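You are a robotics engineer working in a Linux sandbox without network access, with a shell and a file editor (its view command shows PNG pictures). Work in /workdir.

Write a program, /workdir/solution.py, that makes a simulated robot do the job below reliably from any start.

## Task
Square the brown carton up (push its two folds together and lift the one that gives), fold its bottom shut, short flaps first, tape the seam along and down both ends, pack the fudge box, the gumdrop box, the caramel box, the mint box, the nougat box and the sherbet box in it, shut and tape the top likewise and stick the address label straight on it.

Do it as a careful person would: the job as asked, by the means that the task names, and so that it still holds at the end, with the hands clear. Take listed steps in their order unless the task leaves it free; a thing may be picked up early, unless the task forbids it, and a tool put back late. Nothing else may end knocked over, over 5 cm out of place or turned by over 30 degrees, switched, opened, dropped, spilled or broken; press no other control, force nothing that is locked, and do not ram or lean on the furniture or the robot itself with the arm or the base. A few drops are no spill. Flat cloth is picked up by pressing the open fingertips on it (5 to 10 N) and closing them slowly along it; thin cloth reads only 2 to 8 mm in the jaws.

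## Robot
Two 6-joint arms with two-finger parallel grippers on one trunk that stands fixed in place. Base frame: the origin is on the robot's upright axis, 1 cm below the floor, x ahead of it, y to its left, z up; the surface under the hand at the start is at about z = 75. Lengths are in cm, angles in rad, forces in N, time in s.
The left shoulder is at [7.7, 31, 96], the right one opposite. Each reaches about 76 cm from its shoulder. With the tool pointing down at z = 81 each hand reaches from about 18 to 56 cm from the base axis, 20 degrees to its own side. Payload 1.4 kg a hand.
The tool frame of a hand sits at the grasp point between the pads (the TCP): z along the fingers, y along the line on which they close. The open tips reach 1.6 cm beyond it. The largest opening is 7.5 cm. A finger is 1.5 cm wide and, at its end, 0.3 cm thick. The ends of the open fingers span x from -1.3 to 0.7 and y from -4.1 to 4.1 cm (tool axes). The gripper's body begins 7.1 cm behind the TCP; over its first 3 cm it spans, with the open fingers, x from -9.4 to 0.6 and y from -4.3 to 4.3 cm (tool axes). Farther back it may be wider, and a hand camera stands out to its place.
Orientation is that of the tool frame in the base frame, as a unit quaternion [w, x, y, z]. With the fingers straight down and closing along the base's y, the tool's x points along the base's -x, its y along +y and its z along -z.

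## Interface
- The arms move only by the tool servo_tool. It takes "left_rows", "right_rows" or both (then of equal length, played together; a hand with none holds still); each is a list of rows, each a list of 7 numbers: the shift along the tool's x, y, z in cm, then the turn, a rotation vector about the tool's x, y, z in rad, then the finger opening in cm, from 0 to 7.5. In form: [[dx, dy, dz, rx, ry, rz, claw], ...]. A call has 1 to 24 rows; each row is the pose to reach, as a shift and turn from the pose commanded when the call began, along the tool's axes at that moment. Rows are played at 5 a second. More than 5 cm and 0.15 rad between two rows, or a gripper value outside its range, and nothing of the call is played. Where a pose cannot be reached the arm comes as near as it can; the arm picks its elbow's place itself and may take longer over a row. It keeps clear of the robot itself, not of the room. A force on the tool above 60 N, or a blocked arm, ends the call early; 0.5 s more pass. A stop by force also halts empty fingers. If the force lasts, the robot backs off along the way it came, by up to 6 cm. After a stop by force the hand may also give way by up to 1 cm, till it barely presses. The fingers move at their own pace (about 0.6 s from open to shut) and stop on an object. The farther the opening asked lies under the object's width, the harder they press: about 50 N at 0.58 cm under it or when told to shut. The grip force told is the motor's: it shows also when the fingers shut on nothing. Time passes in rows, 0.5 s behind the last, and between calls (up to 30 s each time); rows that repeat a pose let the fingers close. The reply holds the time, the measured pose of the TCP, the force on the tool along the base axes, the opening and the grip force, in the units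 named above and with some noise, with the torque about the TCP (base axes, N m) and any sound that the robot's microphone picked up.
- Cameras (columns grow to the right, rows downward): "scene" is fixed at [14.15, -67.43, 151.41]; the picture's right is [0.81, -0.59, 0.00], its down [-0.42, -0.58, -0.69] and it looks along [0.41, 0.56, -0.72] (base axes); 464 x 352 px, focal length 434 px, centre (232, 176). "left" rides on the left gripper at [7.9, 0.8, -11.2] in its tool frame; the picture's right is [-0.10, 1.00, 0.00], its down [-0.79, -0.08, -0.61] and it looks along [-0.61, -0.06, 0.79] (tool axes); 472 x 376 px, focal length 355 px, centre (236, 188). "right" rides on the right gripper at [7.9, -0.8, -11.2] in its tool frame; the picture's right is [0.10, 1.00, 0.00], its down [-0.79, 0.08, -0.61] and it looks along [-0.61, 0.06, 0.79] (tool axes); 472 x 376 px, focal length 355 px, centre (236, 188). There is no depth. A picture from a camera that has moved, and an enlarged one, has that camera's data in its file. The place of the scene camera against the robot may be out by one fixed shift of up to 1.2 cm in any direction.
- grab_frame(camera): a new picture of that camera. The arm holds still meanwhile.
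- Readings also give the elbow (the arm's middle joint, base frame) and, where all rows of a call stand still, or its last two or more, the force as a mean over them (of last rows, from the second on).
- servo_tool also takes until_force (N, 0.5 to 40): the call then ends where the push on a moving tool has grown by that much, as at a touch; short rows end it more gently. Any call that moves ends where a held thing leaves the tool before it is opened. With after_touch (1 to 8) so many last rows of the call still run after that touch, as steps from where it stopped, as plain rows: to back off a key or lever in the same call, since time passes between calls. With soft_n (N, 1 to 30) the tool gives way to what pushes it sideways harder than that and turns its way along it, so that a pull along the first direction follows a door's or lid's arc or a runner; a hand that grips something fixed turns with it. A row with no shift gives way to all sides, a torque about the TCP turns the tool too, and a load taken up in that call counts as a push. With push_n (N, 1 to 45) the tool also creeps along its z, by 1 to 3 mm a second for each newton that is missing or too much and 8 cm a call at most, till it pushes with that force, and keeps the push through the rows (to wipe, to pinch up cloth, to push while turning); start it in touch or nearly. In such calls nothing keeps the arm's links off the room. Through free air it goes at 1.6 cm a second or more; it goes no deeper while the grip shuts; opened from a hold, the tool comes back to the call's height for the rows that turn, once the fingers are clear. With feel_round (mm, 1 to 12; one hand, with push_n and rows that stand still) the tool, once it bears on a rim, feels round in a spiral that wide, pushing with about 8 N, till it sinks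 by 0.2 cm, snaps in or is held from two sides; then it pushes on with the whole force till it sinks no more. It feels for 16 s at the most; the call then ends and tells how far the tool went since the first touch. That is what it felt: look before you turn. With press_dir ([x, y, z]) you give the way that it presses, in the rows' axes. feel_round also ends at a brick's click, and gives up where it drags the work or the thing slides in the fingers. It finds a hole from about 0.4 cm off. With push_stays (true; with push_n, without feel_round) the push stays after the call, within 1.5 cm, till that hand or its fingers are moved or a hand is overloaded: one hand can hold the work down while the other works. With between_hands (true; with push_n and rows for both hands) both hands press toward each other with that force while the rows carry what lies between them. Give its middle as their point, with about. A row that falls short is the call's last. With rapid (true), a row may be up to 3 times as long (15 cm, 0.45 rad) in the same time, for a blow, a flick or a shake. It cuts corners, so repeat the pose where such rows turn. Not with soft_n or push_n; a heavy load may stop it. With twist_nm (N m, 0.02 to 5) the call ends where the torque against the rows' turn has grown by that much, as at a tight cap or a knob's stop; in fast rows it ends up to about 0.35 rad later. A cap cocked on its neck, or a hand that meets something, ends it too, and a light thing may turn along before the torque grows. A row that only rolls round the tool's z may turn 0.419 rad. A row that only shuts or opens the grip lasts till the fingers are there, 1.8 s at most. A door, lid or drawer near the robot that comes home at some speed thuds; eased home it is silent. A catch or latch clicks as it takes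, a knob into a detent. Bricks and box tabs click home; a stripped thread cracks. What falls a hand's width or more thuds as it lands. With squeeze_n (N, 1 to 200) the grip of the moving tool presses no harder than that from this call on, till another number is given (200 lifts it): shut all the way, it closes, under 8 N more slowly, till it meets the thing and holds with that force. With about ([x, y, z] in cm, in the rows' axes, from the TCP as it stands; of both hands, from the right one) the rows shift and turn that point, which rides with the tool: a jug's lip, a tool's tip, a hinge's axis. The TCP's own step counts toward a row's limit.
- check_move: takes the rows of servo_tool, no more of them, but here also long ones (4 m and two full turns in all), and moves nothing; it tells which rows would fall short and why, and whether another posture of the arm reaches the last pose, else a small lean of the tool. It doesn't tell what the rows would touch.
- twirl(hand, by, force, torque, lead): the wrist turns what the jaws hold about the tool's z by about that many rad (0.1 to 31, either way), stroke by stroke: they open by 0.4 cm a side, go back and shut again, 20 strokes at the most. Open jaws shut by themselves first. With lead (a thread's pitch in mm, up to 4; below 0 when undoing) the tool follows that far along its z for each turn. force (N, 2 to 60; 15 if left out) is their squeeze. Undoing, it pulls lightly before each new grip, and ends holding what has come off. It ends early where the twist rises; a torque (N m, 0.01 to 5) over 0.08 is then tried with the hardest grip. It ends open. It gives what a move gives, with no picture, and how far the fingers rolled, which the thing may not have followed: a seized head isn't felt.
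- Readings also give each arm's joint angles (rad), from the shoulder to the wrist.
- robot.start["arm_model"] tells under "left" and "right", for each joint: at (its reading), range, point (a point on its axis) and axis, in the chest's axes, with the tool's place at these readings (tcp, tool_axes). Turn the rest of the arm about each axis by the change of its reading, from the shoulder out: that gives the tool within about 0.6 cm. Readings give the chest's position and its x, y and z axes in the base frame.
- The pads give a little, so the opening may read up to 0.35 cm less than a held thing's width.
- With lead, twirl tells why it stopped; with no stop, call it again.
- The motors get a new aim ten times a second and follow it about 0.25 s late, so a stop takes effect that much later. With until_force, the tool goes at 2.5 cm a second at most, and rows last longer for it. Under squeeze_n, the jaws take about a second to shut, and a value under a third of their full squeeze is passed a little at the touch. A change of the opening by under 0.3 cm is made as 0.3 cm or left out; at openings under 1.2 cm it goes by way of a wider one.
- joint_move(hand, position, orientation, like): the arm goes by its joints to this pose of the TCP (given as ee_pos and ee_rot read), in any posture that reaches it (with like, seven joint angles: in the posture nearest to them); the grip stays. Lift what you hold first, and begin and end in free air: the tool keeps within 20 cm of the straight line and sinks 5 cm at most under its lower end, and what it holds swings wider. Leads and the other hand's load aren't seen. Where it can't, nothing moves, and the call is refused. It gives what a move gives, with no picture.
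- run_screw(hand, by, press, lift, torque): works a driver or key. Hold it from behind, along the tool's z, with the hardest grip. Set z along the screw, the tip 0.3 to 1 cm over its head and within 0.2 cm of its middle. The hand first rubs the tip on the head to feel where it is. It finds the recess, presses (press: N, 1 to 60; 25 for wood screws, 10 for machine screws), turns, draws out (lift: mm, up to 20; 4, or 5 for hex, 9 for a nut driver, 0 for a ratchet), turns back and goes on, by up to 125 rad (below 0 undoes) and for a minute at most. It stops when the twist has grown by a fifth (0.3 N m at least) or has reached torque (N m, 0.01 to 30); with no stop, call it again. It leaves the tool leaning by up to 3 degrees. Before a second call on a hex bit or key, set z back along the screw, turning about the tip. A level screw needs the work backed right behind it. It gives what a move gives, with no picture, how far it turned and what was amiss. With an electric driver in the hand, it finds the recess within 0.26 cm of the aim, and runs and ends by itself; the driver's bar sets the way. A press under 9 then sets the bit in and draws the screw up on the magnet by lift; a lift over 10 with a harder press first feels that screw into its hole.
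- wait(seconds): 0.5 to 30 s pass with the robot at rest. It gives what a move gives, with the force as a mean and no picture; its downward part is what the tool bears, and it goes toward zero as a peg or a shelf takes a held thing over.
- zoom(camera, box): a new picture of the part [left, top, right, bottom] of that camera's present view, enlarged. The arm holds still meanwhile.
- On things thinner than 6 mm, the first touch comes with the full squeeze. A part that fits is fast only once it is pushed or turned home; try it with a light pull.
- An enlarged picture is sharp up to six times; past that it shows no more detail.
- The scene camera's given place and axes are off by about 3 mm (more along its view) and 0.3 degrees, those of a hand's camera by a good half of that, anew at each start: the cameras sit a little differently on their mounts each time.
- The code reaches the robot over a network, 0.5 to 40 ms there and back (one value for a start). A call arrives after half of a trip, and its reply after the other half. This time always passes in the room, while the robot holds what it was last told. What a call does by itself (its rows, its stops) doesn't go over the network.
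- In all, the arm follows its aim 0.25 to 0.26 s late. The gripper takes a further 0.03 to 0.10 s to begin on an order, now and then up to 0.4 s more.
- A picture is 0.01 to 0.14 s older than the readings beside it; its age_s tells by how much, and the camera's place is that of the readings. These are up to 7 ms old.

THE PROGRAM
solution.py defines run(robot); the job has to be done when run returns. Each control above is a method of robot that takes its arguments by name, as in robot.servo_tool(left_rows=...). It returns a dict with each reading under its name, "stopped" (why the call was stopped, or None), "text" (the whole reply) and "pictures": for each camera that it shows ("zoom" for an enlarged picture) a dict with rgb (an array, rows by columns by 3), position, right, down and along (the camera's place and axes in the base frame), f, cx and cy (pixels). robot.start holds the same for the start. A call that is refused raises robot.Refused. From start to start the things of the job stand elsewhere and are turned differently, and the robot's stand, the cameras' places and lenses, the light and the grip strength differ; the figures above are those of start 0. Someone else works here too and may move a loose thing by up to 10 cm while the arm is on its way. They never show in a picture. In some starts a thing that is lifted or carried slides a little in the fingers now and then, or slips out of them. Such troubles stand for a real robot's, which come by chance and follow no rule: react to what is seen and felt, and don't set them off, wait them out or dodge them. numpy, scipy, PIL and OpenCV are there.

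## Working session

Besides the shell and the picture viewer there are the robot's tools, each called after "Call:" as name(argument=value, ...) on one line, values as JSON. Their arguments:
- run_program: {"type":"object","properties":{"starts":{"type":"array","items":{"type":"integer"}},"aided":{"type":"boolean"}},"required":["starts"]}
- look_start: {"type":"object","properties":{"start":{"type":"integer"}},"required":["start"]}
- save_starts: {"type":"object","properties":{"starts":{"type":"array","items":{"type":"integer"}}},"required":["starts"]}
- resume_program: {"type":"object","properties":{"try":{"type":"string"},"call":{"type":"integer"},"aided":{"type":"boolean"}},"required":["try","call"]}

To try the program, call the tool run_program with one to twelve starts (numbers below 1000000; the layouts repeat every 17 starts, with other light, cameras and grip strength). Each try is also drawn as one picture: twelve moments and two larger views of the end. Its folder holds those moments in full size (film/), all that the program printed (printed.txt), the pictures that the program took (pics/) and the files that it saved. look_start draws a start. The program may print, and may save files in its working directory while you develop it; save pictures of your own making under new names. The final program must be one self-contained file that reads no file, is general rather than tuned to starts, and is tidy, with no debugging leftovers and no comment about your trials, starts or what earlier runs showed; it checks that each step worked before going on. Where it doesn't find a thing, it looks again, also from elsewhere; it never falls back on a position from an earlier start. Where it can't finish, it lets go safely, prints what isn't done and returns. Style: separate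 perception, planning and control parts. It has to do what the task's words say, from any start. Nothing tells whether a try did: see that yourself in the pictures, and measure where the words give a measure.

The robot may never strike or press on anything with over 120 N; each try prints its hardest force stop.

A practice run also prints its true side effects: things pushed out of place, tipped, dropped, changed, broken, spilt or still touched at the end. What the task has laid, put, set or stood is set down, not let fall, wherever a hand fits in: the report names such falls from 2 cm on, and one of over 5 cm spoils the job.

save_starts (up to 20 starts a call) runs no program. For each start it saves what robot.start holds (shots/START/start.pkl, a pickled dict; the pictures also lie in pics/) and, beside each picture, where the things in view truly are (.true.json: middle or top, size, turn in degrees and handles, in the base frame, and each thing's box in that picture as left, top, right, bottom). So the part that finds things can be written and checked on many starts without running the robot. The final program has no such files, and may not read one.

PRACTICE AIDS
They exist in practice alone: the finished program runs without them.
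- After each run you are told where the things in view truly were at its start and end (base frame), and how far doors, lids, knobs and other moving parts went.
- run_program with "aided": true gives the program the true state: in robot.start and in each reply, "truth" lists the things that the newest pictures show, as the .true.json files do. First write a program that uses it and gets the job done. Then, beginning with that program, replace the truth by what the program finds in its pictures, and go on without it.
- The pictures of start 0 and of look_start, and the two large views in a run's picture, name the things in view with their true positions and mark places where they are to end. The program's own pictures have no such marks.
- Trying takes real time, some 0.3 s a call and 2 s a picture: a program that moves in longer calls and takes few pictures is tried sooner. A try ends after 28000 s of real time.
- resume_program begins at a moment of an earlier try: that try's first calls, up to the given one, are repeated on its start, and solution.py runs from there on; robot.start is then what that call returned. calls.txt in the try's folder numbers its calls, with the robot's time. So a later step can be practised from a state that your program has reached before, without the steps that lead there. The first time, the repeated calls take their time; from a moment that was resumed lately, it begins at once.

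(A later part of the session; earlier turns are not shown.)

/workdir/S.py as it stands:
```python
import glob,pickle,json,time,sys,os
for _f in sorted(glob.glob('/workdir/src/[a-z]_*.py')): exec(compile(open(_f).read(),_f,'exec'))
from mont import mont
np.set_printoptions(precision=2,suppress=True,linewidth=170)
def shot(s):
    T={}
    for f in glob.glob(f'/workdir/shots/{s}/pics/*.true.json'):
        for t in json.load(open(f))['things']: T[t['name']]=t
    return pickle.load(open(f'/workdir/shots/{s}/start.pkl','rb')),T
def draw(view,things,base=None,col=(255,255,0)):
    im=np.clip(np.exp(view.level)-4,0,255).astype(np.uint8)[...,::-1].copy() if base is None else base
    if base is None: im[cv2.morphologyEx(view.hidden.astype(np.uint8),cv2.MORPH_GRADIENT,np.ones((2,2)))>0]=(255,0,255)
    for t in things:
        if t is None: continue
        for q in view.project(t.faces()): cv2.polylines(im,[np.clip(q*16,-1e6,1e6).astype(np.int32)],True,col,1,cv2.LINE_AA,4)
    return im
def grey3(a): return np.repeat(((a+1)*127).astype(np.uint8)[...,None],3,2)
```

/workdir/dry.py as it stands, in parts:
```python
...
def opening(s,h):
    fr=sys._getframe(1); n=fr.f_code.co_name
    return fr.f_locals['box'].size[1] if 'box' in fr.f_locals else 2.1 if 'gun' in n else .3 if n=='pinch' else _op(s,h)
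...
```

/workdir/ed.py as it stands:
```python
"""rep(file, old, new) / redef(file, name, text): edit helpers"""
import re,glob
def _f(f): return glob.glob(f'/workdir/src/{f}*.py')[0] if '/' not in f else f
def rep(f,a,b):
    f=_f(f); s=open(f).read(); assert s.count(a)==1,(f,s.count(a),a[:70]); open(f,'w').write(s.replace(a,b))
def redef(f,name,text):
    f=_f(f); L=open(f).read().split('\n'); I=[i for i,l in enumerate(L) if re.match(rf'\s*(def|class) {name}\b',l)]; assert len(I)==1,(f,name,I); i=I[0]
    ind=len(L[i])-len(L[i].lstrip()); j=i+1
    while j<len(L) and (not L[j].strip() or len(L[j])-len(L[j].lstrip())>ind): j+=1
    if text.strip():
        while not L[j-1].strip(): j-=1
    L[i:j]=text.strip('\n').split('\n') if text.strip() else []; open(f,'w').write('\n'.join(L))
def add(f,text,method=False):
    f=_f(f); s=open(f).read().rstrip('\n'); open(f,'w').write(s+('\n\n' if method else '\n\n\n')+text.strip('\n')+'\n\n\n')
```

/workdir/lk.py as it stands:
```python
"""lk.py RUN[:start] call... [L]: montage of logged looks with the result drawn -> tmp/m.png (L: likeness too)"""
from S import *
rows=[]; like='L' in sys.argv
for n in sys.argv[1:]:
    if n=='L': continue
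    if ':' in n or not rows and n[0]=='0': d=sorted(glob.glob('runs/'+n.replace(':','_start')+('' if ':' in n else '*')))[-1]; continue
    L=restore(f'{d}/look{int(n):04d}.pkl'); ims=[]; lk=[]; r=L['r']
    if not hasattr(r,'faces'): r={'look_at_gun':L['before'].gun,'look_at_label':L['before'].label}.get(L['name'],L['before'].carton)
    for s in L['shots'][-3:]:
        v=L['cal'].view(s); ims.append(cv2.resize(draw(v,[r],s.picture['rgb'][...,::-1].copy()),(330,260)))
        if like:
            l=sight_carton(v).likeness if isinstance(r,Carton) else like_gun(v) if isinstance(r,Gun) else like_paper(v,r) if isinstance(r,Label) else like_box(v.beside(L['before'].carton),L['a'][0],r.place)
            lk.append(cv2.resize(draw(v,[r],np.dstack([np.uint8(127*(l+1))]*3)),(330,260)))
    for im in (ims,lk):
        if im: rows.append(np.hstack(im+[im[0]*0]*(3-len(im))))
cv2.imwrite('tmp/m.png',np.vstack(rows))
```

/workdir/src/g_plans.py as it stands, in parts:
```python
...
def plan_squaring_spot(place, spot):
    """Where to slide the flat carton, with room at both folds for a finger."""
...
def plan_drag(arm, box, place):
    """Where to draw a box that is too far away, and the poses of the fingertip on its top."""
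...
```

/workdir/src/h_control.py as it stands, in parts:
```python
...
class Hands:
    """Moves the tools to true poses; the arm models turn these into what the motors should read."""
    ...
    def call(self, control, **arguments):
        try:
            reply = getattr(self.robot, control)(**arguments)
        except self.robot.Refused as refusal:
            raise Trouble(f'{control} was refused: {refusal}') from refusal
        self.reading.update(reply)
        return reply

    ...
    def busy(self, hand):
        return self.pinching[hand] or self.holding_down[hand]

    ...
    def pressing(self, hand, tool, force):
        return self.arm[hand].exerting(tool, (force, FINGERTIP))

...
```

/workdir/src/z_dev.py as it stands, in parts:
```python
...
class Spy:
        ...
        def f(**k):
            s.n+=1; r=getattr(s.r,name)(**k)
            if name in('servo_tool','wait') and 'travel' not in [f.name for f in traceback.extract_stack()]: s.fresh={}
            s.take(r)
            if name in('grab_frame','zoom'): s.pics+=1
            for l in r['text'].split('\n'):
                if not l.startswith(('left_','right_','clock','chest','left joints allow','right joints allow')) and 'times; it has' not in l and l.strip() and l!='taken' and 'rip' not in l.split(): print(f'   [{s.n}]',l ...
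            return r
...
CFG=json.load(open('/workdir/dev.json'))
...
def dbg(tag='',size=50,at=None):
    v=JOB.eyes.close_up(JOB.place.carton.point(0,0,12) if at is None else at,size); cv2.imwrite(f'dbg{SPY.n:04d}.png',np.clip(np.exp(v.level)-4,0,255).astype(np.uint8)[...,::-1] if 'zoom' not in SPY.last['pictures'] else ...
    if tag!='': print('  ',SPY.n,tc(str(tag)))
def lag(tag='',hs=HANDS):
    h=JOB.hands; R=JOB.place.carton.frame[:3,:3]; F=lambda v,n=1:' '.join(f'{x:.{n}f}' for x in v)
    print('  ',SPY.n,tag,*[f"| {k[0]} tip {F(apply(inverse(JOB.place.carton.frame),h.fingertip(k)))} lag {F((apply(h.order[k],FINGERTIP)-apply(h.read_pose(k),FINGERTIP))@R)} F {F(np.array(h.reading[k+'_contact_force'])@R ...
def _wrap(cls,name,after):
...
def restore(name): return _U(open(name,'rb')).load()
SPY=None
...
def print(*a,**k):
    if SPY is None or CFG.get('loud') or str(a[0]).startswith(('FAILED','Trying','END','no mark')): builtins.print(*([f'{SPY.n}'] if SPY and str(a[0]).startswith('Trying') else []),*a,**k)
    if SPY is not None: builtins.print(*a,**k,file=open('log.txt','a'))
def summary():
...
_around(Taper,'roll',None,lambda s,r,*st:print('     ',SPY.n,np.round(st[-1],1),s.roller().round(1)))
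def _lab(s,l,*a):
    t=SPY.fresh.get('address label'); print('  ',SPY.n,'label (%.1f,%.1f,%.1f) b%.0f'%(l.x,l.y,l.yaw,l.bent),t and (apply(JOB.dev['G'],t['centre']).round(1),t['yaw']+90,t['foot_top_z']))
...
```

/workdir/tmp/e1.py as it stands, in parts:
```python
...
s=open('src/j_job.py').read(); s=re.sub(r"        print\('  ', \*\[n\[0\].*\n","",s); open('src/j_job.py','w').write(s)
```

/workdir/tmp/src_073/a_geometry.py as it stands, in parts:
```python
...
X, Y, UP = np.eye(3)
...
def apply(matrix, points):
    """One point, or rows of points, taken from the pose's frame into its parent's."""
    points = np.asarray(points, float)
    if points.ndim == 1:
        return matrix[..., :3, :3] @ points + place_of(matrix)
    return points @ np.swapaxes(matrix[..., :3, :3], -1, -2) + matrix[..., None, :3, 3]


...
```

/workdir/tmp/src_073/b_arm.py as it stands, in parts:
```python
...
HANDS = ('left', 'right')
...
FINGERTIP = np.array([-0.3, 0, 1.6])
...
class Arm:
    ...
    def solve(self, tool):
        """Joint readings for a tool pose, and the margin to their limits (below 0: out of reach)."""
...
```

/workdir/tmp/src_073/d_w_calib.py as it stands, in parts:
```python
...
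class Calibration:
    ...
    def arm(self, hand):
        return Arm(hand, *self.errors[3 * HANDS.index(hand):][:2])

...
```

View /workdir/tmp/m.png

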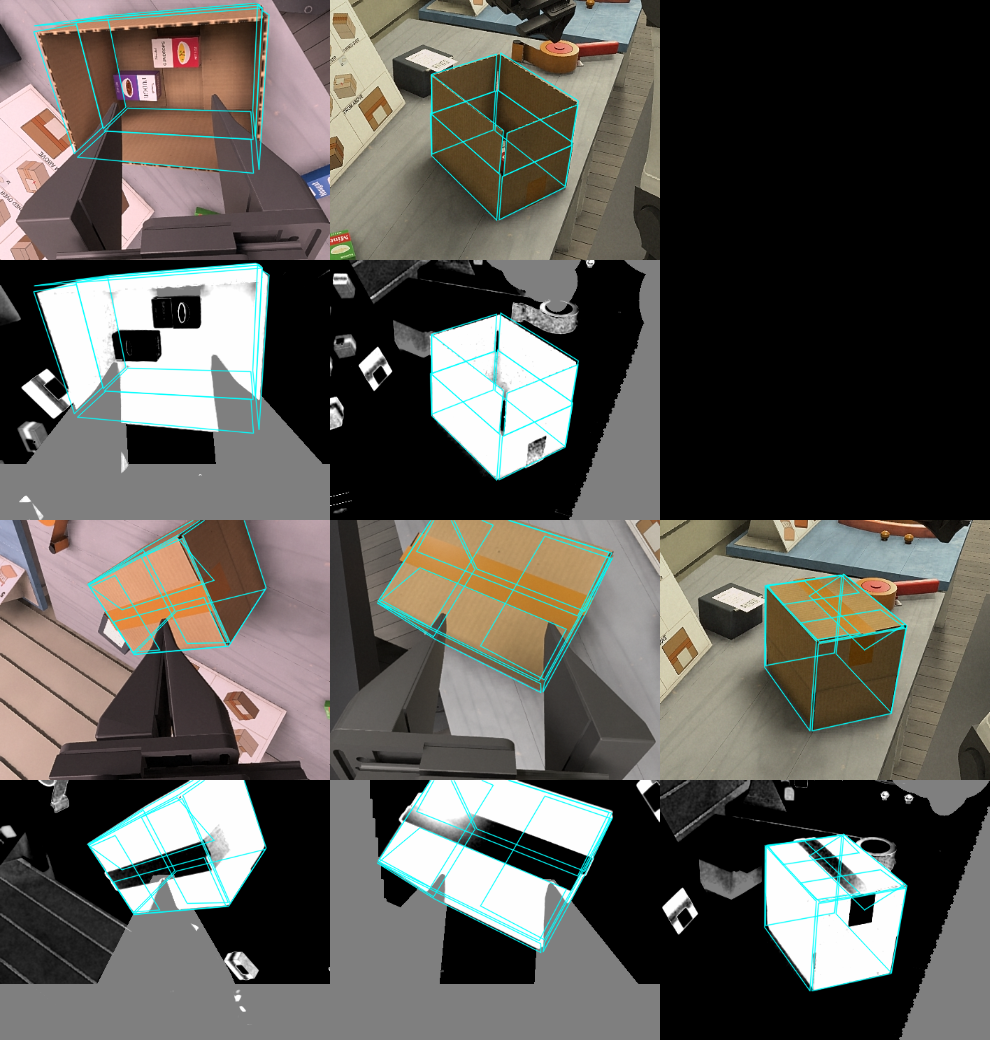

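```bash
cd /workdir && export PYTHONPATH=$PYTHONPATH:. && sed -n '204,205p' runs/074_start4/calls.txt | cut -c1-200; ./show fold_touch plan_fold_pitch straddling_gap plan_straddle plan_squaring_spot | grep -v "^#"; grep -n "^[A-Z_]* = " src/g_plans.py | cut -c1-120
```

```text
204 365.0 s servo_tool
205 367.0 s servo_tool
def fold_touch(carton, hand, pitch, corner=0., up=0., out=0.):
    """A fingertip at the lying carton's left fold, or at its right one as that swings up to `corner`."""
    half = (carton.length + carton.width * cos(carton.corner)) / 2
    along = -half - CARD - out if hand == 'left' else carton.length - half + carton.width * cos(corner) + 2 * CARD + out
    height = up + (hand == 'right') * carton.width * sin(corner)
    lean = np.maximum(28, 0.75 * (corner - 40)) if hand == 'left' else 15 + np.clip(0.1 * (corner - 20), 0, 7)
    return fingertip_at(carton.point(along, 0, height), carton.frame @ rot_y(-lean) @ rot_z(90) @ rot_y(180 - pitch))
def plan_fold_pitch(arm, hand, cartons, corners, room):
    """The forward pitch at which a hand keeps its fold within reach."""
    pitches = np.arange(-10, 51, 5)
    paths = np.stack([fold_touch(carton, hand, pitches, corner, up, 1.5)
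                      for carton in cartons for corner in corners for up in (4, 0.5)], 1)
    return pitches[best_of(rate_paths(arm, paths, room, 0) - 0.003 * np.abs(pitches - 15), 'reach the carton\'s fold')]
def straddling_gap(corner):
    """Past the upright, the fingers open with the fold, so that their pads do not lock it."""
    return 6.6 * sin(max(corner, 104) / 2)
def plan_straddle(arm, carton, stations, room):
    pitches = np.arange(-10, 51, 5)
    paths = np.stack([fold_straddle(carton, pitches, *station) for station in stations], 1)
    return paths[best_of(rate_paths(arm, paths, room, 6) - 0.003 * np.abs(pitches - 5), 'reach the carton\'s fold')]
def plan_squaring_spot(place, spot):
    """Where to slide the flat carton, with room at both folds for a finger."""
    carton = place.carton
    x, y, yaw = grid(np.arange(38, 52, 1.5), np.arange(-22, 12, 2), np.arange(-100, -74, 5))
    ways = [replace(carton, x=carton.x + part * (x - carton.x), y=carton.y + part * (y - carton.y),
                    yaw=carton.yaw + part * (yaw - carton.yaw)) for part in (0.2, 0.5, 0.8, 1)]
    fixed, goals = [place.label, place.gun, place.board], ways[-1]
    space = [distance_to(fixed, way.patch((-21, 21), (-14, 14))).min(1) for way in ways]
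    merit = (np.minimum(np.min(space, 0), 2) + np.minimum(space[-1], 4)
             + np.minimum(distance_to(fixed, goals.point(22, 0, 1.5)), 7)
             + np.minimum(place.inside_edges(goals.patch((-21, 4), (-14, 14))).min(1), 0)
             - 0.1 * np.hypot(x - spot.x + 1, y - spot.y) - 0.05 * np.abs(yaw + 87))
    return goals.moved_to(goals.frame[merit.argmax()])
24:TAB = 5.7                           # how far the tape goes down each end
133:PINCH_GAP = 4.5
186:ROLLING_SQUEEZE = 14
337:LABEL_FREE = 9.5        # how much of the label sticks out of the fingers
338:LABEL_PIN = 4.4         # from its middle to where it is pressed on first
```

```bash
cd /workdir && export PYTHONPATH=$PYTHONPATH:. OMP_NUM_THREADS=1 OPENBLAS_NUM_THREADS=1 && ./show fold_straddle | grep -v "^#" && python3 - <<'E'
from ed import *
rep('z_',"def _lab(s,l,*a):",'''_mv=Hands.move
def _move(s,*a,**k):
    who=sys._getframe(1); tag=f'{who.f_code.co_name}:{who.f_lineno-who.f_code.co_firstlineno}'
    try: return _mv(s,*a,**k)
    finally:
        if SPY is not None and 'G' in JOB.dev and who.f_code.co_name!='roll':
            lag('. '+tag,[h for h in HANDS if h in k or s.busy(h)])
            if {f.name for f in traceback.extract_stack()}&set(CFG.get('trace',[])): dbg('   =')
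Hands.move=_move
def _lab(s,l,*a):''')
rep('z_',"""F {F(np.array(h.reading[k+'_contact_force'])@R,0)}\"""","""F {F(np.array(h.reading[k+'_contact_force'])@R,0)} g{h.opening(k):.1f}\"""")
rep('z_',"    if SPY is not None: builtins","    if SPY is not None: builtins") if 0 else None
E
echo '{"until":3,"trace":["overbend"]}' > dev.json; ./build
cat > lg <<'E'
#!/bin/bash
# lg RUN:start [from to] : log lines between calls
d=$(ls -d /workdir/runs/${1/:/_start} | tail -1)
awk -v a=${2:-0} -v b=${3:-99999} '{n=$1; gsub(/[^0-9]/,"",n); if ($1 ~ /^\[?[0-9]+\]?$/) c=n+0; if (c>=a && c<=b) print}' $d/log.txt | sed 's/^ *//; s/  */ /g' | cut -c1-${4:-190}
E
chmod +x lg
```

```text
def fold_straddle(carton, pitch, corner, up, out=0.):
    """The open fingers astride the raised right fold, with one tip at each of the walls that meet there."""
    lean, gap = min(38, 90 - corner / 2), straddling_gap(corner)
    slope, drop = max(corner, 90 - lean), gap * sin(lean)
    fold = carton.length / 2 + carton.width * (cos(corner) - cos(carton.corner) / 2) + CARD
    along = fold - max(drop - up, 0) * cos(slope) / sin(slope) - gap / 2 * cos(lean)
    height = carton.width * sin(corner) + 2 * CARD - drop / 2
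    return fingertip_at(carton.point(along + out, 0, height + up), carton.frame @ rot_y(lean) @ rot_z(90) @ rot_y(180 - pitch))
```

Call:
resume_program(try="074_start5", call=149, aided=true)

```text
start 5: the program ran to its end; ended at 358 s after 61 calls; force stops 0; side effects: none; picture: runs/075_start5/film.png
truly, at the start (base frame, cm): brown carton middle [40.7, -2.2, 73.2], turned -99.0 degrees; fudge box middle [30.1, 22.3, 74.8], turned -6.0 degrees; brown carton inside top [36.3, -1.5, 81.9], turned -99.0 degrees; gumdrop box middle [50.8, 30.2, 74.5], turned 107.0 degrees; caramel box middle [59.4, 40.3, 74.7], turned -50.0 degrees; mint box middle [41.8, 18.7, 74.2], turned 125.0 degrees; nougat box middle [55.7, 12.1, 74.5], turned -103.0 degrees; sherbet box middle [64.6, 26.7, 74.6], turned -10.0 degrees; address label middle [59.1, -38.4, 80.5], turned -84.0 degrees; brown carton front bottom flap middle [31.4, -0.7, 73.2], turned to 0.0 degrees (shut 90.0, open 0.0); brown carton left bottom flap middle [32.4, 2.7, 73.9], turned to 0.0 degrees (shut 90.0, open 0.0); brown carton back bottom flap middle [28.7, -17.4, 74.2], turned to 0.0 degrees (shut 90.0, open 0.0); brown carton left wall middle [41.2, 1.3, 73.9], turned to 2.0 degrees (shut 90.0, open 0.0); brown carton back wall middle [37.9, -19.0, 74.2], turned to 178.0 degrees (shut 90.0, open 0.0); brown carton front top flap middle [49.9, -3.7, 73.2], turned to 0.0 degrees (shut 90.0, open 0.0); brown carton left top flap middle [50.1, -0.2, 73.9], turned to 0.0 degrees (shut 90.0, open 0.0)
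truly, at the end (base frame, cm): brown carton middle [38.6, 1.1, 73.2], turned -87.0 degrees; fudge box middle [40.9, 42.6, 74.8], turned 117.0 degrees; gumdrop box middle [50.8, 30.2, 74.5], turned 107.0 degrees; caramel box middle [59.5, 40.2, 74.7], turned -49.0 degrees; mint box middle [31.6, 51.1, 74.2], turned 130.0 degrees; nougat box middle [50.3, 41.3, 74.5], turned -85.0 degrees; sherbet box middle [30.9, 39.1, 74.6], turned -67.0 degrees; address label middle [59.1, -38.4, 80.5], turned -84.0 degrees; brown carton right bottom flap middle [30.2, -11.1, 81.9], turned to -0.1 degrees (shut 90.0, open 0.0); brown carton back bottom flap middle [29.2, 1.5, 90.5], turned to 0.0 degrees (shut 90.0, open 0.0); brown carton right wall middle [39.1, -10.7, 81.9], turned to 92.7 degrees (shut 90.0, open 0.0); brown carton back wall middle [38.6, 1.9, 90.5], turned to 87.3 degrees (shut 90.0, open 0.0); brown carton right top flap middle [48.1, -10.3, 81.9], turned to -0.1 degrees (shut 90.0, open 0.0); brown carton back top flap middle [48.0, 2.3, 90.5], turned to -0.0 degrees (shut 90.0, open 0.0); brown carton left bottom flap middle [29.1, 13.3, 81.9], turned to 0.0 degrees (shut 90.0, open 0.0); brown carton front bottom flap middle [29.2, 0.7, 73.2], turned to 0.3 degrees (shut 90.0, open 0.0)
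truly, parts that move: brown carton front bottom flap turns from 90 (shut) to 0 (open) degrees: 0 at the start, 0 to 0.3 on the way, 0.3 at the end; brown carton left bottom flap turns from 90 (shut) to 0 (open) degrees: 0 at the start, 0 to 0 on the way, 0 at the end; brown carton back bottom flap turns from 90 (shut) to 0 (open) degrees: 0 at the start, 0 to 0 on the way, 0 at the end; brown carton left wall turns from 90 (shut) to 0 (open) degrees: 2 at the start, 2 to 130.6 on the way, 92.9 at the end; brown carton back wall turns from 90 (shut) to 0 (open) degrees: 178 at the start, 45 to 178 on the way, 87.3 at the end; brown carton front top flap turns from 90 (shut) to 0 (open) degrees: 0 at the start, 0 to 0.7 on the way, 0.7 at the end; brown carton left top flap turns from 90 (shut) to 0 (open) degrees: 0 at the start, -0.1 to 0 on the way, -0 at the end; brown carton back top flap turns from 90 (shut) to 0 (open) degrees: 0 at the start, -0.1 to 0 on the way, -0 at the end
```

```bash
cd /workdir; ./lg 075:5 166 | grep -v "unfold:9"; ./dm 075 4 0.6
```

```text
168 . go_to_folds:7 | l tip -22.6 0.3 0.0 lag 0.2 -0.3 -0.5 F -3 -2 5 g0.0 | r tip 22.4 -0.4 0.2 lag 0.3 0.4 -0.7 F -1 -3 10 g0.0
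169 . unfold:5 | l tip -19.6 -0.3 0.3 lag 1.6 0.1 0.6 F -5 -3 3 g0.0 | r tip 21.8 -0.3 0.1 lag -4.6 1.1 -0.8 F 10 -3 7 g0.0
176 . unfold:14 | l tip -20.5 -0.1 0.1 lag 0.4 -0.5 -0.4 F -3 -0 2 g0.0 | r tip 2.0 -1.3 13.4 lag -1.3 1.4 -0.0 F 5 -3 3 g0.0
178 . unfold:16 | r tip 14.0 -1.0 12.1 lag -0.1 1.0 0.3 F -0 1 2 g0.0
179 . draw_back:4 | l tip -20.6 -1.1 3.4 lag -0.0 -0.2 0.4 F 1 2 -2 g0.0
180 . draw_back:4 | r tip 20.1 -1.5 14.9 lag 0.5 0.5 0.7 F -1 -0 -1 g0.0
185 see(40.0,-4.9,-86) c47 | T(39.9,-4.8,-86) t90 c46 
188 . overbend:12 | l tip -18.7 -0.2 0.1 lag 0.2 0.2 -0.8 F -7 -4 10 g0.0
189 = T(39.9,-4.9,-87) t90 c46 
192 . overbend:14 | r tip 0.5 -1.3 15.3 lag 1.6 -0.1 -3.0 F 0 -0 10 g5.2
193 = T(39.1,3.6,-88) t90 c105 
194 . draw_back:4 | l tip -17.3 -0.7 4.0 lag -0.1 0.5 0.7 F 0 -0 -3 g0.0
195 = T(39.1,3.7,-88) t90 c105 
197 . overbend:21 | r tip 5.8 -1.3 14.2 lag 2.4 -0.3 -3.0 F -1 -2 8 g5.7
198 = T(39.0,5.1,-88) t90 c115 
199 . overbend:21 | r tip 3.3 -1.3 11.9 lag 2.6 -0.3 -2.0 F 0 -4 2 g5.9
200 = T(38.8,6.3,-88) t90 c131 
201 . overbend:21 | r tip 2.1 -1.6 11.2 lag 1.2 0.1 -3.3 F 6 -4 12 g6.2
202 = T(38.6,7.2,-88) t90 c135 
204 . overbend:23 | r tip 15.7 -1.2 17.6 lag 0.3 1.2 1.5 F -1 -2 -1 g6.2
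205 = T(38.9,1.7,-87) t90 c93 
210 see(39.0,1.5,-87) c93 | T(38.9,1.7,-88) t90 c93 
#3 square the car @210 5s
```

View /workdir/tmp/m.png

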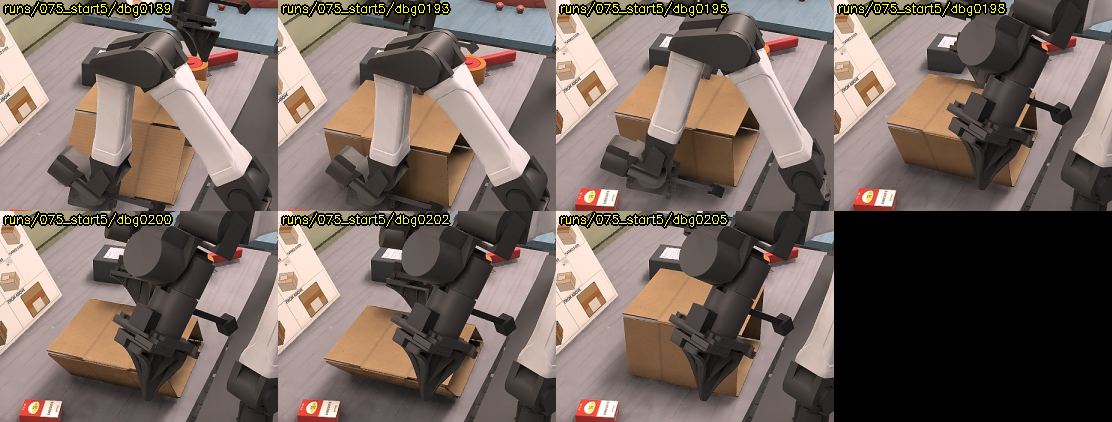

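```bash
cd /workdir && export PYTHONPATH=$PYTHONPATH:. OMP_NUM_THREADS=1 OPENBLAS_NUM_THREADS=1
cat > tmp/d10.py <<'E'
from tmp.g2 import *
J=restore('runs/074_start0/fail.pkl'); P=J.place; b=P.boxes['nougat']=replace(P.boxes['nougat'],x=74.2,y=-2.8)
for h in HANDS:
    try: g,T=plan_drag(J.hands.arm[h],b,P); print(h,f(g),'down in tool',(-UP@T[1][:3,:3]).round(2),J.hands.arm[h].solve(T)[1].round(2),(apply(J.hands.pressing(h,T[1],-6*UP),FINGERTIP)-apply(T[1],FINGERTIP)).round(1))
    except Trouble as e: print(h,e)
for s in (0,2,3,4,5):
    J=restore(f'runs/074_start{s}/mark2.pkl' if s else 'runs/074_start0/mark1.pkl')[0]; P=J.place
    print(s,f(P.carton),'sq',f(plan_squaring_spot(P,J.spot)),f(J.spot),f(J.packing_spot),'edges',*[f(e) for e in P.edges],'board',f(P.board),'lab',f(P.label),'gun',f(J.gun_home),f(P.gun))
E
python3 tmp/d10.py; ls runs/074_start1/look* | head -3;  python3 lk.py 074:1 $(ls runs/074_start1/ | grep look | head -3 | sed 's/look0*//; s/.pkl//' | sed -n '1p;3p') L
```

```text
left there is no way to put a fingertip there
right (67,2,-75) down in tool [-0.08 -0.87  0.49] [0.37 0.34 0.33 0.33] [-3.8 -1.5 -8. ]
0 (46,-21,-98) sq (44,-12,-95) (45,-12,-46) (43,7,-29) edges (56,53,88) (56,-77,-92) (29,-21,176) board (80,-15,354) lab (63,-40,-4) gun (31,-56,8) (24,-66,24)
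2 (34,-13,-104) sq (41,2,-85) (40,-6,-42) (40,1,-36) edges (44,54,94) (44,-76,-86) (19,-13,180) board (66,-7,2) lab (55,-30,-3) gun (31,-51,4) (30,-62,30)
3 (50,9,-86) sq (41,-6,-85) (42,-6,-40) (42,4,-31) edges (60,67,92) (60,-64,-86) (24,9,-176) board (70,15,4) lab (70,-23,-14) gun (33,-36,13) (30,-62,36)
4 (39,-18,-92) sq (41,-6,-85) (42,-6,-40) (40,1,-35) edges (49,46,86) (49,-84,-92) (21,-18,178) board (73,-12,356) lab (56,-46,-2) gun (25,-63,10) (24,-72,36)
5 (40,-10,-99) sq (41,-6,-85) (42,-6,-42) (44,4,-31) edges (50,57,88) (50,-74,-92) (21,-10,180) board (72,-4,360) lab (60,-38,6) gun (25,-48,-2) (28,-64,48)
runs/074_start1/look0075.pkl
runs/074_start1/look0081.pkl
runs/074_start1/look0103.pkl
```

View /workdir/tmp/m.png

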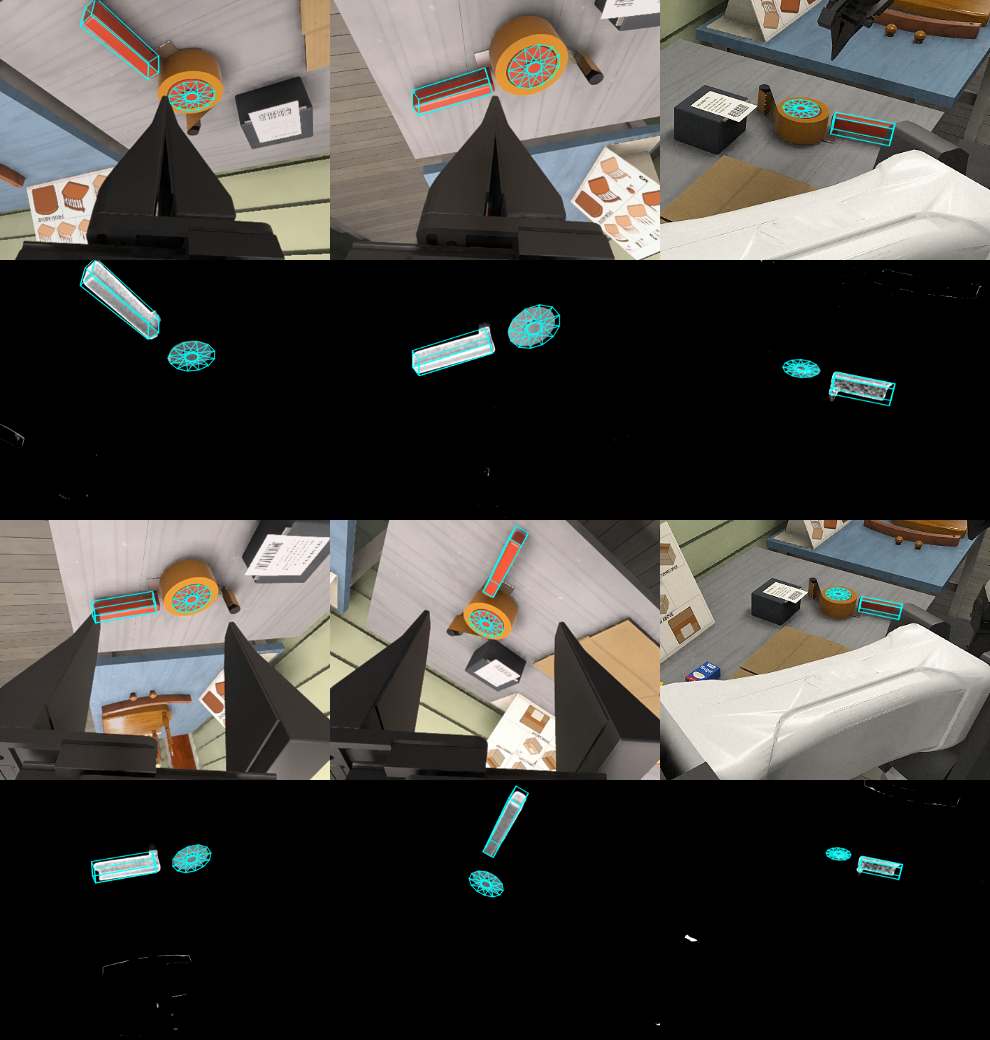

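```bash
cd /workdir && wc -l src/*.py && cat dev.json
```

```text
   151 src/a_geometry.py
   110 src/b_arm.py
   216 src/c_things.py
   228 src/d_vision.py
   100 src/d_w_calib.py
   204 src/e_find.py
   168 src/f_planning.py
   372 src/g_plans.py
   132 src/h_control.py
   203 src/i_eyes.py
   717 src/j_job.py
   152 src/z_dev.py
  2753 total
{"until":3,"trace":["overbend"]}
```

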